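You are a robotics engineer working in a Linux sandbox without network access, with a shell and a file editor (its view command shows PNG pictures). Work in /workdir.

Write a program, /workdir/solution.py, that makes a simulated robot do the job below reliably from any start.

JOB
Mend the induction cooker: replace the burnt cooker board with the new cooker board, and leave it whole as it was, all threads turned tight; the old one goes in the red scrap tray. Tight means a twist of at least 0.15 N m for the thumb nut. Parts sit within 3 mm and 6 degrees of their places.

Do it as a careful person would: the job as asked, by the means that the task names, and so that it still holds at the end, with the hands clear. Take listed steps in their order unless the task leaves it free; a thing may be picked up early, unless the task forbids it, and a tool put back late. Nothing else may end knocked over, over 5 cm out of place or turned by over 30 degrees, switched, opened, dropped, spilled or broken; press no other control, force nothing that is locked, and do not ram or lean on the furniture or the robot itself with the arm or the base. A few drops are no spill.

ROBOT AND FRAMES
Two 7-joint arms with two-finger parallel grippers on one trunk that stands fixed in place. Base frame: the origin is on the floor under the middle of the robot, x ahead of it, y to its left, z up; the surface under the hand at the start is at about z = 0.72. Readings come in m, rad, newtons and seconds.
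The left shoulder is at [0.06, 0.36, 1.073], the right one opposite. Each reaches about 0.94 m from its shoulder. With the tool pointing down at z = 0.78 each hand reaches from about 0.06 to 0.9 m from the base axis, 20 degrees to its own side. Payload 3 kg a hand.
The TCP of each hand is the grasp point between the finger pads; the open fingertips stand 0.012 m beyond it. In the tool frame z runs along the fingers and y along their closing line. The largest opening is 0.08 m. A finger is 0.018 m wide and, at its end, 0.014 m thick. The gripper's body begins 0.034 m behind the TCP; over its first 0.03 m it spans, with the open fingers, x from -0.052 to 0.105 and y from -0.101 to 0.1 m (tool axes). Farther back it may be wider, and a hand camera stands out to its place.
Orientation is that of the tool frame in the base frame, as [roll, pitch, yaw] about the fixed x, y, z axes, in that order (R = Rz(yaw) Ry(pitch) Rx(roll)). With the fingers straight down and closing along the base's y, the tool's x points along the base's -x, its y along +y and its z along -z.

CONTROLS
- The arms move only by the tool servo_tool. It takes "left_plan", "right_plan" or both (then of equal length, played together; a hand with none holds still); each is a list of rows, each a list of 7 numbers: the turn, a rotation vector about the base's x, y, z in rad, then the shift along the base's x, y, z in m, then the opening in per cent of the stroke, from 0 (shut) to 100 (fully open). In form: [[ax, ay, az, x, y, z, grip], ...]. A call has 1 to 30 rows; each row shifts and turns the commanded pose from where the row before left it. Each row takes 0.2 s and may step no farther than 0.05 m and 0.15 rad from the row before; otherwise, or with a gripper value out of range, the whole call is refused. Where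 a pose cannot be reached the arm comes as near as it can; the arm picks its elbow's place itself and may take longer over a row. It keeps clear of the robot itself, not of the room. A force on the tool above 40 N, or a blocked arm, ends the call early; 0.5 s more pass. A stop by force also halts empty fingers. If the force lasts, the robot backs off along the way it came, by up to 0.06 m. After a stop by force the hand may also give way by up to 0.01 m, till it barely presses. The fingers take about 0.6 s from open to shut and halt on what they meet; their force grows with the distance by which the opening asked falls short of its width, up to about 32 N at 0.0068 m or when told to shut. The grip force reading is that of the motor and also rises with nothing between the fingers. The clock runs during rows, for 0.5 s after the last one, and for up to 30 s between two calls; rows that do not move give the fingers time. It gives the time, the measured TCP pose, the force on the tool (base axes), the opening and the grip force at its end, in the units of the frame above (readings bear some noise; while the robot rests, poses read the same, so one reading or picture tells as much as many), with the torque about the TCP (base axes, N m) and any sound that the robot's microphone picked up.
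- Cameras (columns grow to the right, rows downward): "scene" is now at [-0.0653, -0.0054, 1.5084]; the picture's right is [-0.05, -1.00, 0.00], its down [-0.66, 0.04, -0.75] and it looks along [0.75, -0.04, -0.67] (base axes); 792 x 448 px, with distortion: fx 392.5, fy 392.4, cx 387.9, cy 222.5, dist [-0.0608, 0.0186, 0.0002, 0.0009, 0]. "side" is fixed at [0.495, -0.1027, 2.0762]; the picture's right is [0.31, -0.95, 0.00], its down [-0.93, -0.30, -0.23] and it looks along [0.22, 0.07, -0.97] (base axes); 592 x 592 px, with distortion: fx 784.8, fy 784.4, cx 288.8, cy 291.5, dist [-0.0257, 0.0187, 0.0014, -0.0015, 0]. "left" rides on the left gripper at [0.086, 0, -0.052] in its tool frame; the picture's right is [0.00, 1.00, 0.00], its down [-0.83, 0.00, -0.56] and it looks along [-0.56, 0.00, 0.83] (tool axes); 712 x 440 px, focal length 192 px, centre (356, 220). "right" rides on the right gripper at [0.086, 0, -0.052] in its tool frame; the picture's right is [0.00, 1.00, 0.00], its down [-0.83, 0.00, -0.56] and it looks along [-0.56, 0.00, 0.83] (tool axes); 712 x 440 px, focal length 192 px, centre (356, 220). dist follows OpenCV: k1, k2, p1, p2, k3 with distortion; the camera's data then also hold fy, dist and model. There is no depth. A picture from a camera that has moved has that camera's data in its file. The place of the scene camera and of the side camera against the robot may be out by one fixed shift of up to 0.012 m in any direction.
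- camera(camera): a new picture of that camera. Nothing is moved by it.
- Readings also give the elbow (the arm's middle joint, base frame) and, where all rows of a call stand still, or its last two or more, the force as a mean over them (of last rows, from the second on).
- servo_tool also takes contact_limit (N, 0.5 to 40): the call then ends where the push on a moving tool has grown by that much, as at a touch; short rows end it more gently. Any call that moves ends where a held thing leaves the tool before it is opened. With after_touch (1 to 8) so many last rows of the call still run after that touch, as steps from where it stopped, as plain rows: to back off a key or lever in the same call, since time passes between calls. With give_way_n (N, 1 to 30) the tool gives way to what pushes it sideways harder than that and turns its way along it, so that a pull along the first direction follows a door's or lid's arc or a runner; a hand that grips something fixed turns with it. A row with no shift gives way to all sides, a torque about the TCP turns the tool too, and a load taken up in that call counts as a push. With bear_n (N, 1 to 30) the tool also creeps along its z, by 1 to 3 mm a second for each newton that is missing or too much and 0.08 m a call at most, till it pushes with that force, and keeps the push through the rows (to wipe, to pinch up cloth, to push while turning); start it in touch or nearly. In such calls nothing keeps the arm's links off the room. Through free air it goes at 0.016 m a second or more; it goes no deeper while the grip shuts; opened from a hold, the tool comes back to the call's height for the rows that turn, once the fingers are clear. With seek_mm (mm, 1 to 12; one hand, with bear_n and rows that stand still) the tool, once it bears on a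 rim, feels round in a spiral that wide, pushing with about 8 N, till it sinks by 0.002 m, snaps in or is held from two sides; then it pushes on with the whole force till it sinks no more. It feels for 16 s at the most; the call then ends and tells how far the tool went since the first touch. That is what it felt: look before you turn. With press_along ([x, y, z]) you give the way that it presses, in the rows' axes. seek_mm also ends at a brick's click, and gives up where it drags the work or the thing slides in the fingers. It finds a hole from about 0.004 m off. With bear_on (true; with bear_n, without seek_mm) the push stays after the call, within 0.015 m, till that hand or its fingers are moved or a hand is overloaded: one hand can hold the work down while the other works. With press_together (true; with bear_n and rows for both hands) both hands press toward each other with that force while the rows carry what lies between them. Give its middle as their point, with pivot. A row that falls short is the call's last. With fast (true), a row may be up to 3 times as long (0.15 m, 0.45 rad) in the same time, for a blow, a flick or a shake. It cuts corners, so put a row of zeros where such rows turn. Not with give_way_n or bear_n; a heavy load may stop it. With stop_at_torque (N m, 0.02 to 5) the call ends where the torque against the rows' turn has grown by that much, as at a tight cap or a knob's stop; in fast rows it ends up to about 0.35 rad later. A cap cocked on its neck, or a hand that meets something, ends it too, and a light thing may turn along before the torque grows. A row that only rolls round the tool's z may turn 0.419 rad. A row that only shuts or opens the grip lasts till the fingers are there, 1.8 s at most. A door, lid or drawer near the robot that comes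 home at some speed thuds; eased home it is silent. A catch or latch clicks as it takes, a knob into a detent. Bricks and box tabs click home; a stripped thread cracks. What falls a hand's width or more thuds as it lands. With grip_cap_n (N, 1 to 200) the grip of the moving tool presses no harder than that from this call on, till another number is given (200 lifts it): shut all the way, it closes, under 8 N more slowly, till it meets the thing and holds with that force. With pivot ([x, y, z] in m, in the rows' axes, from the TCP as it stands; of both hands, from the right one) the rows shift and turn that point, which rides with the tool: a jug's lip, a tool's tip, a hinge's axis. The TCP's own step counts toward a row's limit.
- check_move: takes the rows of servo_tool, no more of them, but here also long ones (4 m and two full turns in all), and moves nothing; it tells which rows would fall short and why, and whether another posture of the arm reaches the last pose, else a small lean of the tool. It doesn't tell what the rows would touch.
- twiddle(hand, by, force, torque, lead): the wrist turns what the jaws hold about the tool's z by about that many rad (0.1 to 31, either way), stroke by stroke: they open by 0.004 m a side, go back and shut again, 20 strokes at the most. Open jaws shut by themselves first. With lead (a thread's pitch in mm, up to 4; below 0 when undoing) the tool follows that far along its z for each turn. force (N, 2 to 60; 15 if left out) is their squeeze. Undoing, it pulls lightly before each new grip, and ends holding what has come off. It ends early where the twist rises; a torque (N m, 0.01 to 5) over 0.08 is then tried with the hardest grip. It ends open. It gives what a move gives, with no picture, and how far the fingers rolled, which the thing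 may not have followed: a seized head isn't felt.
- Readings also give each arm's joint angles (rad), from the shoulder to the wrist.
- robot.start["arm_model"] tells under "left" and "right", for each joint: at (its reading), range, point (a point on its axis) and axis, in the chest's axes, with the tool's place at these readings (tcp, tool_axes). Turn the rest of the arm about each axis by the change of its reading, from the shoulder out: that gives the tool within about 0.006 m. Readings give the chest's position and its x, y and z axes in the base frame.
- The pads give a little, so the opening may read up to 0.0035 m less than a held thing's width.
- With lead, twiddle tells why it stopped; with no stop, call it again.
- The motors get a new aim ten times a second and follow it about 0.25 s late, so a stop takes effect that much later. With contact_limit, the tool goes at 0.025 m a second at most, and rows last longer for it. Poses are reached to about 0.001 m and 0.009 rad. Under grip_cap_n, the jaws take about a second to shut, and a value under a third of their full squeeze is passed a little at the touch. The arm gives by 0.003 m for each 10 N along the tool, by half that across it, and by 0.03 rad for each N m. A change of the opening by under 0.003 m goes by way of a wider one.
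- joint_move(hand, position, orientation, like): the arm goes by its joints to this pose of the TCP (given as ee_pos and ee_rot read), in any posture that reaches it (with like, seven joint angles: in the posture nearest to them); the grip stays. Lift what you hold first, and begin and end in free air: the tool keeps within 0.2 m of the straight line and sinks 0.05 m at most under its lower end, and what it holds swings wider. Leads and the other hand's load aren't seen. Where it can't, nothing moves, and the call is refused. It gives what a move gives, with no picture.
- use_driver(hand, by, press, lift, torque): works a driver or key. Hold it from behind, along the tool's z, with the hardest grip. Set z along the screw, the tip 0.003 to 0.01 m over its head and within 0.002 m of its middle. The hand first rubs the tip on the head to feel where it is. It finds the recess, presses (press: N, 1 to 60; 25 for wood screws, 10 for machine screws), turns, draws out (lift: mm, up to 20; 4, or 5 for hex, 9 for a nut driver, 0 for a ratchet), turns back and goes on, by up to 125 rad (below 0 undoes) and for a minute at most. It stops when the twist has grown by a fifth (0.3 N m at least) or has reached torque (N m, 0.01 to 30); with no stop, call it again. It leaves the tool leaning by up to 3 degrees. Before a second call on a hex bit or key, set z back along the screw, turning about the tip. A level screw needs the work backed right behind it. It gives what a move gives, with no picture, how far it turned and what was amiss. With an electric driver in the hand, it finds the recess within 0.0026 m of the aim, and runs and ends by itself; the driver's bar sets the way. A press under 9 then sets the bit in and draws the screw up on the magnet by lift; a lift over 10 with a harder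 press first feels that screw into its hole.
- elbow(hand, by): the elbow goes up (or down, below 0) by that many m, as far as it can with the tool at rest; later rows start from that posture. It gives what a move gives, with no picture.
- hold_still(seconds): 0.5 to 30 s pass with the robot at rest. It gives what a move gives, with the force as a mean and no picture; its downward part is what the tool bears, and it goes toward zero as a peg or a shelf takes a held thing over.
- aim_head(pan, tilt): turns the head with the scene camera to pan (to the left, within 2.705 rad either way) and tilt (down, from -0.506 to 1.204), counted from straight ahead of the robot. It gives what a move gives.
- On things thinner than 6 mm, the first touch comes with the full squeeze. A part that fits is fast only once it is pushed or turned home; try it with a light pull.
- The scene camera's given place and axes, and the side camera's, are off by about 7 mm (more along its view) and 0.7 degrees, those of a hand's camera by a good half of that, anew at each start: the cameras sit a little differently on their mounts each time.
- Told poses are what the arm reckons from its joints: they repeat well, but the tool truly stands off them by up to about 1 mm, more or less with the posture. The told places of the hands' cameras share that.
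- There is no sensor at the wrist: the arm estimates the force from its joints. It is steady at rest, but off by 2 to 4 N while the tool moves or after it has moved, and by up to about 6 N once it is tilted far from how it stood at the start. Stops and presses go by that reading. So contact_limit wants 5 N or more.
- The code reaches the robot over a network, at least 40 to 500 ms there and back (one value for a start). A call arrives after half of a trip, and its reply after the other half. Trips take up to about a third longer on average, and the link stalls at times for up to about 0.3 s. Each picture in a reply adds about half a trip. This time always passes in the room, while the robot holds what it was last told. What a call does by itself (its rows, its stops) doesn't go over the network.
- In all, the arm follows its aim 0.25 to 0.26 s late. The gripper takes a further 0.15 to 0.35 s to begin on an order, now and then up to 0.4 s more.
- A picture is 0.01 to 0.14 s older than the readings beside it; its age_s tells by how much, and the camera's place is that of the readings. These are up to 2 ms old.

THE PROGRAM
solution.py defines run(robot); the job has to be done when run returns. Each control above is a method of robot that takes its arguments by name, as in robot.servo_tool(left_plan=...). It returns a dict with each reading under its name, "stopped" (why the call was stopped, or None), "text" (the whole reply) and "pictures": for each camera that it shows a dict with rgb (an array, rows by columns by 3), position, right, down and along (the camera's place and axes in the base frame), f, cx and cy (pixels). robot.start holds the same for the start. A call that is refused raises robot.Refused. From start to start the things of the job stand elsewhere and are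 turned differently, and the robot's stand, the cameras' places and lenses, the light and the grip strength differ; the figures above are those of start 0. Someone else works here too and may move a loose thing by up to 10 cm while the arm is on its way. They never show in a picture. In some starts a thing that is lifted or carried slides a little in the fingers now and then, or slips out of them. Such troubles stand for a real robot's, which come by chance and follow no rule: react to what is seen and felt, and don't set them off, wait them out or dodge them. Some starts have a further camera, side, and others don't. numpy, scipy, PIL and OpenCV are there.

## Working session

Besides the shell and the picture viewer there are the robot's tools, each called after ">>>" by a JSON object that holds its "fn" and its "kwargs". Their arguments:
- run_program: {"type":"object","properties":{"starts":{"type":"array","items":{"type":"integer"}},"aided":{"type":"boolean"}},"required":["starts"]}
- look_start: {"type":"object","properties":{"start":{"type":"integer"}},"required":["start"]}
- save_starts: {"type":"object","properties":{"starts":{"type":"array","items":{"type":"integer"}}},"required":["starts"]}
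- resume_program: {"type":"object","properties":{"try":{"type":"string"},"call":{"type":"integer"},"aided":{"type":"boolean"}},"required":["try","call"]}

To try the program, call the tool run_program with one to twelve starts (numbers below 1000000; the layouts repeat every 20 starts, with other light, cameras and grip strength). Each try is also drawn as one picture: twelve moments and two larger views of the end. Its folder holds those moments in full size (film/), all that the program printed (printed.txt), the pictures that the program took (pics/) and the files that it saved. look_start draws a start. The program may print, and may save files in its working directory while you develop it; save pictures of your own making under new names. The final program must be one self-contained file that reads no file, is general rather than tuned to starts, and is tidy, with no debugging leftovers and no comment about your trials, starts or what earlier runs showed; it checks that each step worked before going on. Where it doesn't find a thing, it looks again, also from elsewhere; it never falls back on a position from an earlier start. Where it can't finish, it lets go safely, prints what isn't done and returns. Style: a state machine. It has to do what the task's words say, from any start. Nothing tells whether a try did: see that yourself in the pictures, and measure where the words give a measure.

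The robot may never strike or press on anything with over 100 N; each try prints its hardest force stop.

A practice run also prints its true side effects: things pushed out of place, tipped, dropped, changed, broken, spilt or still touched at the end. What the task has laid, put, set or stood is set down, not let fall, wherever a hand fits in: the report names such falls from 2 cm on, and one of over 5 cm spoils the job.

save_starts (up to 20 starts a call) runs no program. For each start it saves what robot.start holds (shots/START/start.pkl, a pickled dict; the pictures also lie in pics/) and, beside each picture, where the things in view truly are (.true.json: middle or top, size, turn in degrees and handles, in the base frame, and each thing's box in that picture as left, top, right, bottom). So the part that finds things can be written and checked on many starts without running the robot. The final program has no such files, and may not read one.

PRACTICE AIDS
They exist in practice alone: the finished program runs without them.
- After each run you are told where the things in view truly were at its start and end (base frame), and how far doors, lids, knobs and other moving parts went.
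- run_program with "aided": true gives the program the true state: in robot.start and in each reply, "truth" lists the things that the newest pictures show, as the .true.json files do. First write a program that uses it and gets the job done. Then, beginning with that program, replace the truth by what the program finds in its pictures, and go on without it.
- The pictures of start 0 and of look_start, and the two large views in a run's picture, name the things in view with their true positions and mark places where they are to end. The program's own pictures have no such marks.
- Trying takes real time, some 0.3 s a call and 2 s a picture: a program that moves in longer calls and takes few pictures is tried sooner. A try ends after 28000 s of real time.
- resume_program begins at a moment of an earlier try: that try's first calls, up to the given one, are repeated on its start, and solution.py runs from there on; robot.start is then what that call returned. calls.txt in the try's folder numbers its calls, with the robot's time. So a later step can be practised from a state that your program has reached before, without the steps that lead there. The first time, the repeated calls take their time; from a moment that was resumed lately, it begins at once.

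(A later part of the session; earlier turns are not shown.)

View /workdir/pics/t.png

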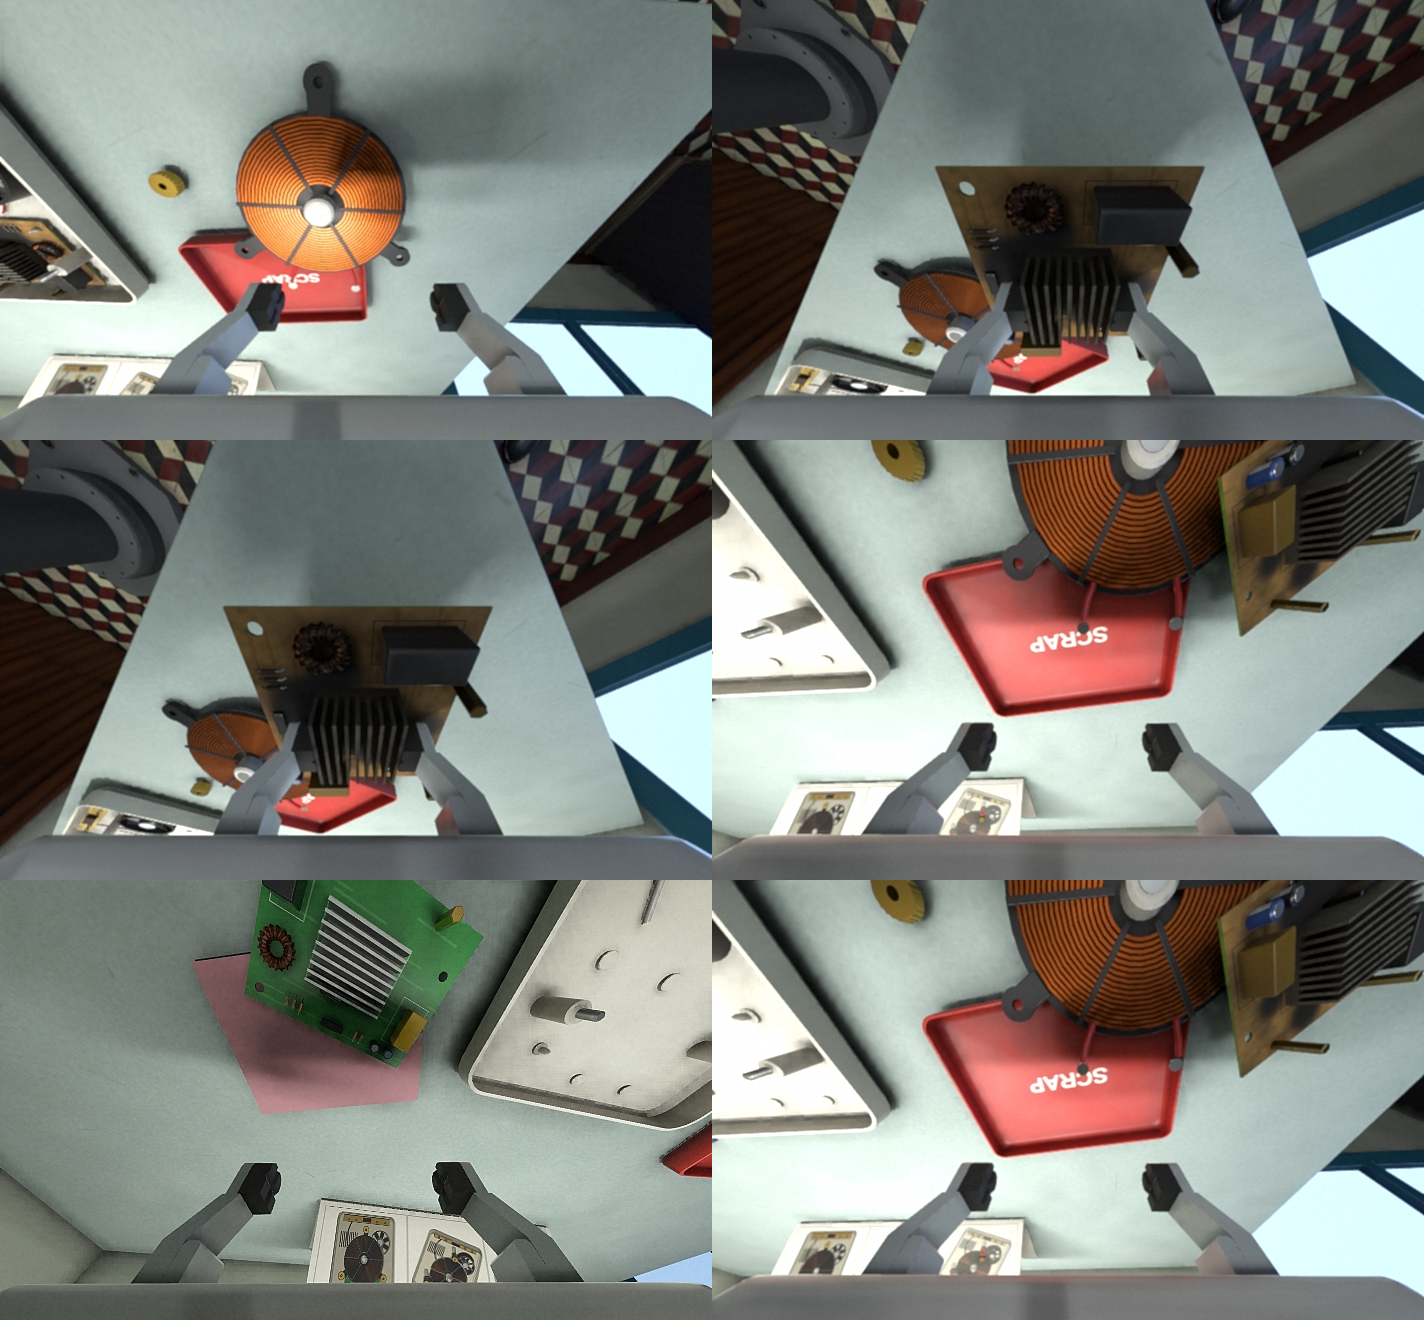

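```bash
cd /workdir && for s in 52 58 59; do echo == $s; awk '/DROP burnt/{f=1} /===== SEAT/{f=0} f' runs/021_start$s/dbg.txt | grep -v 'let_go\|   \. \|see tray\|see cooker\|> locate\|> grip\|> set_d\|rest_h' | cut -c1-140 | head -42; done
```

```text
== 52
 524.6 #254 !!! DROP burnt board 12 16
 529.1 #255 !!! While trying to put the burnt board in the tray: practice drop
 532.0 #257 ===== FIND burnt board | LOO LOO LOO LOS LOO LOO LOO LOO drawn 70
 535.2 #259   see burnt board False (801.0 239.1 731.6 y-13.0 t9.1) 0.53/0.72 [259] true(803 243 724 y-14 t9)
 543.6 #261   see burnt board True (498.9 41.8 722.4 y26.2 t33.8) 0.60/0.50 [259, 261] true(803 243 724 y-14 t9)
 543.6 #261 ===== SCRAP burnt board | LOO LOO LOO STR LOO LOO LOO LOO drawn 70
 581.1 #265   see burnt board False (497.2 46.2 726.6 y34.1 t38.0) 0.20/0.50 [265] true(803 243 724 y-14 t9)
 581.1 #265   see burnt board False (712.5 213.3 760.9 y73.0 t1.1) 0.35/0.72 [265] true(803 243 724 y-14 t9)
 594.7 #267   see burnt board False (593.5 2.7 748.6 y0.3 t0.8) 0.31/0.50 [265, 267] true(803 243 724 y-14 t9)
 629.7 #269   see burnt board True (1037.1 -143.1 734.2 y73.8 t36.6) 0.55/0.50 [265, 267, 269] true(803 243 724 y-14 t9)
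 629.7 #269 > pick left burnt board
 629.7 #269 !!! While trying to put the burnt board in the tray: the burnt board lies where the fingers cannot get at it
 629.7 #269 ===== FIND burnt board | LOO LOO LOO LOS LOO LOO LOO LOO drawn 70
 665.5 #272   see burnt board False (810.4 223.2 727.5 y74.5 t4.3) 0.52/0.72 [272] true(803 243 724 y-14 t9)
 674.0 #274   see burnt board True (803.3 266.6 734.6 y165.3 t10.9) 0.60/0.50 [272, 274] true(803 243 724 y-14 t9)
 674.0 #274 ===== SCRAP burnt board | LOO LOO LOO LOO LOO LOO LOO LOO drawn 70
 712.6 #279   see burnt board False (802.5 255.8 733.2 y170.5 t9.9) 0.37/0.50 [279] true(803 243 724 y-14 t9)
 712.6 #279   see burnt board False (802.7 240.8 734.2 y-14.2 t9.0) 0.59/0.72 [279] true(803 243 724 y-14 t9)
 721.8 #281   see burnt board True (500.5 53.0 758.6 y36.3 t33.6) 0.53/0.50 [279, 281] true(803 243 724 y-14 t9)
 721.8 #281 < grip_for (492.1 45.8 775.3 y134.2 t146.4) 0.0400 0.0540
 721.8 #281 > pick left burnt board
 755.5 #283   see burnt board False (499.6 45.6 764.6 y29.6 t33.6) 0.16/0.50 [283] true(803 243 724 y-14 t9)
 755.5 #283 !!! While trying to put the burnt board in the tray: the burnt board is not where it was
 759.1 #285 ===== FIND burnt board | LOO LOO LOO LOS LOO LOO LOO LOO drawn 70
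 761.2 #287   see burnt board False (782.1 248.3 714.3 y-108.3 t4.1) 0.38/0.72 [287] true(803 243 724 y-14 t9)
 774.2 #289   see burnt board False (593.4 1.3 745.7 y0.6 t2.7) 0.30/0.50 [287, 289] true(803 243 724 y-14 t9)
 809.3 #291   see burnt board True (1028.9 -137.5 739.2 y-107.6 t38.7) 0.58/0.50 [287, 289, 291] true(803 243 724 y-14 t9)
 809.3 #291 ===== SCRAP burnt board | LOO LOO LOO LOO LOO LOO LOO LOO drawn 70
 849.2 #296   see burnt board False (1031.2 -132.7 740.3 y-104.6 t35.4) 0.17/0.50 [296] true(803 243 724 y-14 t9)
 849.2 #296   see burnt board True (768.8 190.6 761.6 y76.1 t7.6) 0.82/0.72 [296] true(803 243 724 y-14 t9)
 857.9 #297 < grip_for (768.6 193.2 781.4 y-157.4 t172.4) 0.0400 0.0540
 857.9 #297 > pick left burnt board
 860.9 #299   see burnt board False (763.6 198.9 761.7 y76.5 t8.2) 0.16/0.50 [299] true(803 243 724 y-14 t9)
 860.9 #299 !!! While trying to put the burnt board in the tray: the burnt board is not where it was
 864.1 #301 ===== FIND burnt board | LOO LOO LOO LOS LOO LOO LOO LOO drawn 70
 865.5 #303   see burnt board False (802.1 240.5 731.2 y165.7 t8.9) 0.46/0.72 [303] true(803 243 724 y-14 t9)
 875.2 #305   see burnt board True (801.9 240.2 734.8 y-14.3 t9.4) 0.56/0.50 [303, 305] true(803 243 724 y-14 t9)
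 875.2 #305 ===== SCRAP burnt board | LOO LOO LOO LOO LOO LOO LOO LOO drawn 70
 910.5 #309   see burnt board True (802.3 240.3 734.6 y-14.4 t9.7) 0.55/0.50 [309] true(803 243 724 y-14 t9)
 910.5 #309 < grip_for (803.4 243.5 754.3 y-111.7 t170.3) 0.0400 0.0540
 910.5 #309 > pick left burnt board
 915.6 #311   see burnt board True (802.2 240.8 735.2 y-14.4 t9.2) 0.54/0.50 [311] true(803 243 724 y-14 t9)
== 58
 486.1 #248 !!! DROP burnt board 3 18
 488.9 #249 !!! While trying to put the burnt board in the tray: practice drop
 491.7 #251 ===== FIND burnt board | LOO LOO LOO LOS LOO LOO LOO LOO drawn 70
 498.9 #254   see burnt board False (989.5 -81.7 757.1 y-168.1 t5.9) 0.46/0.72 [254] true(749 13 729 y0 t7)
 512.5 #257   see burnt board True (747.0 12.6 737.5 y0.1 t6.9) 0.68/0.50 [254, 257] true(749 13 729 y0 t7)
 512.5 #257 ===== SCRAP burnt board | LOO LOO LOO STR LOO LOO LOO LOO drawn 70
 551.6 #262   see burnt board True (748.1 12.1 737.1 y0.2 t7.0) 0.59/0.50 [262] true(749 13 729 y0 t7)
 551.6 #262 < grip_for (751.2 13.3 756.8 y148.8 t173.0) 0.0400 0.0540
 551.6 #262 > pick left burnt board
 555.4 #264   see burnt board True (747.9 11.8 737.6 y0.3 t6.7) 0.65/0.50 [264] true(749 13 729 y0 t7)
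 564.2 #269   see burnt board True (747.4 11.1 753.7 y0.6 t8.0) 0.51/0.50 [269] true(749 12 745 y0 t7)
 568.9 #271   see burnt board True (763.7 312.5 784.2 y3.7 t0.8) 0.64/0.50 [271] true(763 311 782 y4 t1)
 570.7 #273   see burnt board True (758.2 311.4 784.1 y4.5 t0.0) 0.63/0.50 [273] true(758 310 783 y4 t0)
 576.1 #275 !!! While trying to put the burnt board in the tray: the hand met something on its way down
 577.0 #276 > comes_free
 578.1 #277 < comes_free True
 578.1 #277 > lay_down left
 578.1 #277 > free_spot left burnt board
 578.1 #277 < free_spot [0.596 0.226]
 581.3 #279   see burnt board False (596.0 226.1 782.1 y14.8 t0.0) 0.47/0.50 [279] true(595 226 778 y15 t2)
 596.3 #286   see burnt board True (596.1 225.8 720.0 y14.8 t0.2) 0.70/0.50 [286] true(596 226 720 y15 t0)
 596.3 #286 ===== SCRAP burnt board | LOO LOO LOO LOO LOO LOO LOO LOO drawn 70
 601.4 #290   see burnt board True (596.4 225.8 719.9 y14.8 t0.2) 0.73/0.50 [290] true(596 226 720 y15 t0)
 601.4 #290 < grip_for (596.4 225.8 739.9 y-42.2 t179.8) 0.0400 0.0540
 601.4 #290 > pick left burnt board
 605.6 #292   see burnt board True (596.1 226.2 720.4 y14.7 t0.1) 0.77/0.50 [292] true(596 226 720 y15 t0)
 613.3 #297   see burnt board True (595.9 226.6 735.9 y14.8 t0.0) 0.61/0.50 [297] true(596 226 735 y15 t0)
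 616.2 #298 !!! While trying to put the burnt board in the tray: stopped in row 9 (left hand): the held thing left the tool
 619.8 #301 ===== FIND burnt board | LOO LOO LOO LOS LOO LOO LOO LOO drawn 70
 622.3 #303   see burnt board True (596.9 228.5 719.7 y16.9 t0.0) 0.76/0.72 [303] true(597 228 720 y17 t0)
 622.3 #303 ===== SCRAP burnt board | LOO LOO LOO LOO LOO LOO LOO LOO drawn 70
 628.5 #307   see burnt board True (597.0 228.7 719.8 y17.0 t0.2) 0.74/0.50 [307] true(597 228 720 y17 t0)
 628.5 #307 < grip_for (597.0 228.7 739.8 y-32.0 t179.8) 0.0400 0.0540
 628.5 #307 > pick left burnt board
 632.0 #309   see burnt board True (596.9 228.7 720.5 y16.9 t0.1) 0.75/0.50 [309] true(597 228 720 y17 t0)
 639.6 #314   see burnt board True (596.8 229.6 735.9 y17.0 t0.0) 0.63/0.50 [314] true(597 229 735 y17 t0)
 643.3 #316   see burnt board True (761.3 311.3 783.2 y4.0 t0.0) 0.64/0.50 [316] true(761 310 782 y4 t0)
 645.2 #318   see burnt board True (755.4 310.4 784.6 y4.3 t0.0) 0.68/0.50 [318] true(755 309 783 y4 t0)
 650.2 #320 !!! While trying to put the burnt board in the tray: the hand met something on its way down
 651.2 #321 > comes_free
 652.3 #322 < comes_free True
 652.3 #322 > lay_down left
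== 59
 572.0 #273 !!! DROP burnt board 11 17
 576.4 #274 !!! While trying to put the burnt board in the tray: practice drop
 579.1 #276 ===== FIND burnt board | LOO LOO LOO LOS LOO LOO LOO LOO drawn 69
 582.2 #278   see burnt board False (773.6 242.9 733.6 y-4.9 t10.1) 0.58/0.72 [278] true(774 248 724 y-7 t11)
 591.4 #280   see burnt board True (490.7 37.5 750.4 y36.1 t24.4) 0.67/0.50 [278, 280] true(774 248 724 y-7 t11)
 591.4 #280 ===== SCRAP burnt board | LOO LOO LOO STR LOO LOO LOO LOO drawn 69
 628.2 #284   see burnt board False (482.3 44.4 756.6 y36.1 t24.2) 0.15/0.50 [284] true(774 248 724 y-7 t11)
 628.2 #284   see burnt board False (694.7 228.5 763.1 y85.4 t1.6) 0.40/0.72 [284] true(774 248 724 y-7 t11)
 638.9 #286   see burnt board False (592.7 3.2 749.9 y0.1 t1.6) 0.29/0.50 [284, 286] true(774 248 724 y-7 t11)
 673.8 #288   see burnt board True (947.3 -169.8 748.3 y43.4 t14.5) 0.68/0.50 [284, 286, 288] true(774 248 724 y-7 t11)
 673.8 #288 < grip_for (952.3 -170.1 767.7 y-35.6 t142.5) 0.0400 0.0540
 673.8 #288 > pick left burnt board
 707.1 #289 !!! While trying to put the burnt board in the tray: the left arm fell short of its aim
 707.1 #289 ===== SCRAP burnt board | LOO LOO LOO LOO LOO LOO LOO LOO drawn 69
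 716.7 #294   see burnt board False (949.1 -170.3 747.5 y42.4 t24.7) 0.16/0.50 [294] true(774 248 724 y-7 t11)
 716.7 #294   see burnt board False (1055.8 -255.8 752.6 y-8.6 t2.0) 0.36/0.72 [294] true(774 248 724 y-7 t11)
 724.1 #296   see burnt board False (753.2 279.0 729.6 y-30.3 t34.9) 0.43/0.50 [294, 296] true(774 248 724 y-7 t11)
 759.2 #298   see burnt board False (1057.1 -178.2 727.3 y-14.5 t35.7) 0.28/0.50 [294, 296, 298] true(774 248 724 y-7 t11)
 791.7 #300   see burnt board False (1030.7 -204.4 718.6 y-151.2 t9.2) 0.19/0.72 [300] true(774 248 724 y-7 t11)
 797.6 #302   see burnt board False (775.8 210.8 723.8 y-59.5 t15.3) 0.45/0.50 [300, 302] true(774 248 724 y-7 t11)
 828.4 #304   see burnt board False (468.1 -444.2 747.7 y-2.9 t39.5) 0.32/0.50 [300, 302, 304] true(774 248 724 y-7 t11)
 864.8 #307   see burnt board True (487.9 -148.8 762.9 y3.3 t5.4) 0.75/0.72 [307] true(774 248 724 y-7 t11)
 864.8 #307 < grip_for (487.6 -147.0 782.8 y-72.6 t174.6) 0.0400 0.0540
 864.8 #307 > pick left burnt board
 878.8 #312   see burnt board False (476.6 -161.6 766.5 y1.7 t6.3) 0.12/0.50 [312] true(774 248 724 y-7 t11)
 878.8 #312 !!! While trying to put the burnt board in the tray: the burnt board is not where it was
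 882.2 #314 ===== FIND burnt board | LOO LOO LOO LOS LOO LOO LOO LOO drawn 69
 888.5 #317   see burnt board False (787.3 234.3 723.0 y-68.0 t2.4) 0.41/0.72 [317] true(774 248 724 y-7 t11)
 898.6 #319   see burnt board False (765.7 231.8 730.0 y-92.4 t22.4) 0.48/0.50 [317, 319] true(774 248 724 y-7 t11)
 933.6 #321   see burnt board False (366.1 -407.1 738.5 y178.6 t27.5) 0.32/0.50 [317, 319, 321] true(774 248 724 y-7 t11)
 966.0 #323   see burnt board False (741.9 161.4 754.9 y-89.5 t1.8) 0.42/0.72 [323] true(774 248 724 y-7 t11)
 974.0 #325   see burnt board False (745.1 221.1 745.2 y157.2 t35.7) 0.45/0.50 [323, 325] true(774 248 724 y-7 t11)
1003.8 #327   see burnt board False (460.6 -167.8 718.1 y0.6 t17.9) 0.31/0.50 [323, 325, 327] true(774 248 724 y-7 t11)
1034.4 #329   see burnt board False (776.3 220.1 753.5 y-92.1 t4.0) 0.43/0.72 [329] true(774 248 724 y-7 t11)
1042.5 #331   see burnt board True (773.9 260.5 720.7 y-10.4 t11.6) 0.56/0.50 [329, 331] true(774 248 724 y-7 t11)
1042.5 #331 ===== SCRAP burnt board | LOO LOO LOO LOO LOO LOO LOO LOO drawn 69
1075.3 #336   see burnt board False (781.0 247.4 727.7 y-9.9 t14.5) 0.37/0.50 [336] true(774 248 724 y-7 t11)
1075.3 #336   see burnt board False (774.1 244.9 736.9 y-7.1 t11.0) 0.62/0.72 [336] true(774 248 724 y-7 t11)
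1084.8 #338   see burnt board True (513.2 59.3 724.2 y24.9 t32.9) 0.77/0.50 [336, 338] true(774 248 724 y-7 t11)
1084.8 #338 > pick left burnt board
1084.8 #338 !!! While trying to put the burnt board in the tray: the burnt board lies where the fingers cannot get at it
1084.8 #338 ===== FIND burnt board | LOO LOO LOO LOS LOO LOO LOO LOO drawn 69
```

```bash
cd /workdir && grep -h 'DROP\|While\|mended\|Not done' runs/021_start58/printed.txt | cut -c1-150; grep 'see coil\|see .* nut' runs/021_start58/dbg.txt | awk '$2>"#200" && $2<"#262" && length($2)==4' | cut -c1-130; for r in runs/01[2-9]_start* runs/02*_start*; do [ -f $r/dbg.txt ] && grep -H '!!! DROP [cbn]\|left the tool\|slipped' $r/dbg.txt | cut -c1-130; done
```

```text
While trying to unscrew the right thumb nut: the right thumb nut has slipped out of the fingers [t=190 #97]
DROP left thumb nut 4 8 #214
While trying to unscrew the left thumb nut: practice drop [t=428 #215]
DROP coil 18 22 #232
While trying to lift out the coil: practice drop [t=460 #233]
DROP burnt board 3 18 #248
While trying to put the burnt board in the tray: practice drop [t=489 #249]
While trying to put the burnt board in the tray: the hand met something on its way down [t=576 #275]
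While trying to put the burnt board in the tray: stopped in row 9 (left hand): the held thing left the tool [t=616 #298]
While trying to put the burnt board in the tray: the hand met something on its way down [t=650 #320]
While trying to put the burnt board in the tray: the hand met something on its way down [t=696 #348]
DROP right thumb nut 23 27 #619
While trying to set the right thumb nut on its thread: practice drop [t=1183 #620]
The cooker is mended. [t=1438 #763]
 417.1 #209   see left thumb nut True (736.6 86.8 769.8 y-0.1 t0.0) 0.86/0.50 [209] true(736 87 770 y-101 t0)
 425.1 #214   see left thumb nut True (737.0 87.2 788.1 y58.3 t0.0) 0.90/0.50 [214] true(737 87 788 y128 t0)
 432.3 #219   see left thumb nut False None 0.00/0.77 [] true(677 171 720 y90 t0)
 436.0 #221   see left thumb nut True (677.5 171.6 718.8 y0.0 t0.0) 0.91/0.55 [219, 221] true(677 171 720 y90 t0)
 444.6 #225   see coil True (685.4 8.8 758.2 y0.0 t0.1) 0.77/0.50 [225] true(685 8 758 y0 t0)
 446.9 #227   see coil True (685.3 8.4 758.4 y-0.0 t0.1) 0.77/0.50 [227] true(685 8 758 y0 t0)
 454.1 #232   see coil True (685.9 8.9 773.2 y-0.0 t0.0) 0.78/0.50 [232] true(686 8 773 y0 t0)
 464.0 #237   see coil True (649.5 451.8 732.2 y0.0 t9.8) 0.85/0.72 [237] true(648 453 709 y0 t10)
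runs/012_start7/dbg.txt: 530.9 #265    . r 20 [637.3, -449.3, 777.4] F [0.8, -1.4, -0.2] Tz 0.01 w 0.0 stopped in row 12 (right ha
runs/012_start7/dbg.txt: 530.9 #265 !!! While trying to lay the new board ready: stopped in row 12 (right hand): the held thing le
runs/012_start7/dbg.txt: 553.9 #279    . r 18 [643.4, -460.1, 803.6] F [0.7, -1.0, -0.6] Tz -0.13 w 0.0 stopped in row 7 (right ha
runs/012_start7/dbg.txt: 553.9 #279 !!! While trying to lay the new board ready: stopped in row 7 (right hand): the held thing lef
runs/013_start14/dbg.txt: 561.1 #274    . l 17 [767.3, 66.1, 806.1] F [0.1, 0.4, 0.8] Tz -0.07 w 0.0 stopped in row 8 (left hand):
runs/013_start14/dbg.txt: 561.1 #274 !!! While trying to put the burnt board in the tray: stopped in row 8 (left hand): the held t
runs/013_start15/dbg.txt: 439.2 #235    . l 16 [779.4, 101.5, 804.1] F [-1.2, 1.4, -1.0] Tz 0.01 w 0.0 stopped in row 10 (left han
runs/013_start15/dbg.txt: 439.2 #235 !!! While trying to put the burnt board in the tray: stopped in row 10 (left hand): the held 
runs/013_start4/dbg.txt: 175.0 #73    . r 22 [685.1, -130.8, 804.2] F [-0.5, -0.5, -0.2] Tz 0.15 w 0.0 stopped in row 12 (right ha
runs/013_start4/dbg.txt: 175.0 #73 !!! While trying to take off the thumb nuts: stopped in row 12 (right hand): the held thing lef
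runs/013_start4/dbg.txt: 352.5 #163    . r 30 [753.9, 85.4, 804.3] F [-0.1, -0.3, 0.2] Tz 0.03 w 0.0 stopped in row 1 (right hand)
runs/013_start4/dbg.txt: 352.5 #163 !!! While trying to take off the thumb nuts: stopped in row 1 (right hand): the held thing lef
runs/014_start14/dbg.txt: 449.2 #204    . l 8 [737.5, 84.9, 805.0] F [0.7, -0.7, 0.1] Tz -0.08 w 0.0 stopped in row 8 (left hand):
runs/014_start14/dbg.txt: 449.2 #204 !!! While trying to unscrew the left thumb nut: stopped in row 8 (left hand): the held thing 
runs/014_start4/dbg.txt: 538.0 #226    . l 20 [675.0, 145.8, 803.8] F [2.9, -1.5, 0.3] Tz -0.06 w 0.0 stopped in row 8 (left hand)
runs/014_start4/dbg.txt: 538.0 #226 !!! While trying to lift out the coil: stopped in row 8 (left hand): the held thing left the t
runs/015_start21/dbg.txt: 725.7 #419    . r 28 [564.4, -140.3, 800.8] F [0.8, -0.7, 0.6] Tz 0.0 w 0.0 stopped in row 13 (right han
runs/015_start21/dbg.txt: 725.7 #419 !!! While trying to set the front thumb nut on its thread: stopped in row 13 (right hand): th
runs/015_start26/dbg.txt: 949.4 #524    . r 28 [613.3, -203.0, 784.7] F [-1.0, 1.8, -1.6] Tz 0.01 w 0.0 stopped in row 5 (right ha
runs/015_start26/dbg.txt: 949.4 #524 !!! While trying to set the right thumb nut on its thread: stopped in row 5 (right hand): the
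runs/015_start29/dbg.txt: 326.6 #163    . r 23 [599.3, -44.6, 805.1] F [-0.4, -1.2, 0.2] Tz 0.07 w 0.0 stopped in row 8 (right han
runs/015_start29/dbg.txt: 326.6 #163 !!! While trying to unscrew the front thumb nut: stopped in row 8 (right hand): the held thin
runs/015_start39/dbg.txt: 302.0 #151    . r 23 [614.1, -117.9, 805.4] F [1.0, -1.2, 0.6] Tz 0.06 w 0.0 stopped in row 11 (right ha
runs/015_start39/dbg.txt: 302.0 #151 !!! While trying to unscrew the front thumb nut: stopped in row 11 (right hand): the held thi
runs/015_start39/dbg.txt: 707.6 #385    . l 14 [653.4, 206.1, 802.1] F [-0.2, 1.0, -1.1] Tz 0.08 w 0.0 hardest press of base, trun
runs/015_start39/dbg.txt: 707.6 #385 !!! While trying to set the left thumb nut on its thread: stopped in row 8 (left hand): the h
runs/021_start40/dbg.txt: 552.3 #251 !!! DROP coil 3 15
runs/021_start40/dbg.txt: 648.3 #291 !!! DROP burnt board 0 1
runs/021_start42/dbg.txt: 466.1 #254 !!! DROP coil 10 16
runs/021_start42/dbg.txt: 491.2 #270 !!! DROP burnt board 0 24
runs/021_start43/dbg.txt: 470.6 #233 !!! DROP coil 15 23
runs/021_start43/dbg.txt: 547.4 #277 !!! DROP burnt board 7 16
runs/021_start44/dbg.txt: 466.0 #259    . l 17 [667.8, 135.3, 803.9] F [-0.3, -1.3, 0.3] Tz -0.07 w 0.0 stopped in row 8 (left han
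runs/021_start44/dbg.txt: 466.0 #259 !!! While trying to lift out the coil: stopped in row 8 (left hand): the held thing left the 
runs/021_start44/dbg.txt: 493.0 #275 !!! DROP coil 5 18
runs/021_start44/dbg.txt: 599.8 #341 !!! DROP new board 6 18
runs/021_start44/dbg.txt:1052.5 #635    . r 27 [656.7, -192.9, 802.8] F [-0.1, -0.7, -1.4] Tz -0.03 w 0.0 stopped in row 8 (right 
runs/021_start44/dbg.txt:1052.5 #635 !!! While trying to set the right thumb nut on its thread: stopped in row 8 (right hand): the
runs/021_start45/dbg.txt: 440.0 #233 !!! DROP coil 0 15
runs/021_start45/dbg.txt: 507.1 #270 !!! DROP burnt board 3 16
runs/021_start45/dbg.txt: 735.2 #379    . l 19 [632.3, 313.0, 803.8] F [0.3, -0.8, 1.7] Tz -0.25 w 0.0 stopped in row 7 (left hand
runs/021_start45/dbg.txt: 735.2 #379 !!! While trying to put the coil in its seat: stopped in row 7 (left hand): the held thing le
runs/021_start52/dbg.txt: 524.6 #254 !!! DROP burnt board 12 16
runs/021_start52/dbg.txt:1040.9 #398 !!! DROP coil 2 20
runs/021_start53/dbg.txt: 597.5 #297 !!! DROP new board 1 21
runs/021_start55/dbg.txt: 515.3 #230 !!! DROP coil 0 15
runs/021_start55/dbg.txt: 599.8 #269 !!! DROP burnt board 0 2
runs/021_start55/dbg.txt: 681.0 #292 !!! DROP new board 3 24
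runs/021_start58/dbg.txt: 190.4 #97 !!! While trying to unscrew the right thumb nut: the right thumb nut has slipped out of the fi
runs/021_start58/dbg.txt: 191.6 #98    . r 1 [639.7, -201.5, 805.4] F [0.1, -1.7, -1.8] Tz -0.08 w 0.0 stopped in row 1 (right han
runs/021_start58/dbg.txt: 454.1 #232 !!! DROP coil 18 22
runs/021_start58/dbg.txt: 486.1 #248 !!! DROP burnt board 3 18
runs/021_start58/dbg.txt: 616.2 #298    . l 12 [660.8, 259.3, 804.6] F [1.6, 0.0, 0.0] Tz 0.05 w 0.0 stopped in row 9 (left hand):
runs/021_start58/dbg.txt: 616.2 #298 !!! While trying to put the burnt board in the tray: stopped in row 9 (left hand): the held t
runs/021_start59/dbg.txt: 466.3 #232 !!! DROP coil 1 21
runs/021_start59/dbg.txt: 572.0 #273 !!! DROP burnt board 11 17
runs/021_start59/dbg.txt:1635.7 #443 !!! DROP new board 11 27
runs/021_start59/dbg.txt:1668.5 #464    . r 21 [668.0, -296.1, 807.5] F [0.8, 0.6, 1.3] Tz 0.08 w 0.0 stopped in row 8 (right hand
runs/021_start59/dbg.txt:1668.5 #464 !!! While trying to put the new board in its seat: stopped in row 8 (right hand): the held th
runs/021_start59/dbg.txt:2165.4 #736    . r 27 [667.5, -134.0, 802.6] F [1.7, 2.5, -0.4] Tz 0.02 w 0.0 stopped in row 18 (right ha
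runs/021_start59/dbg.txt:2165.4 #736 !!! While trying to set the right thumb nut on its thread: stopped in row 18 (right hand): th
```

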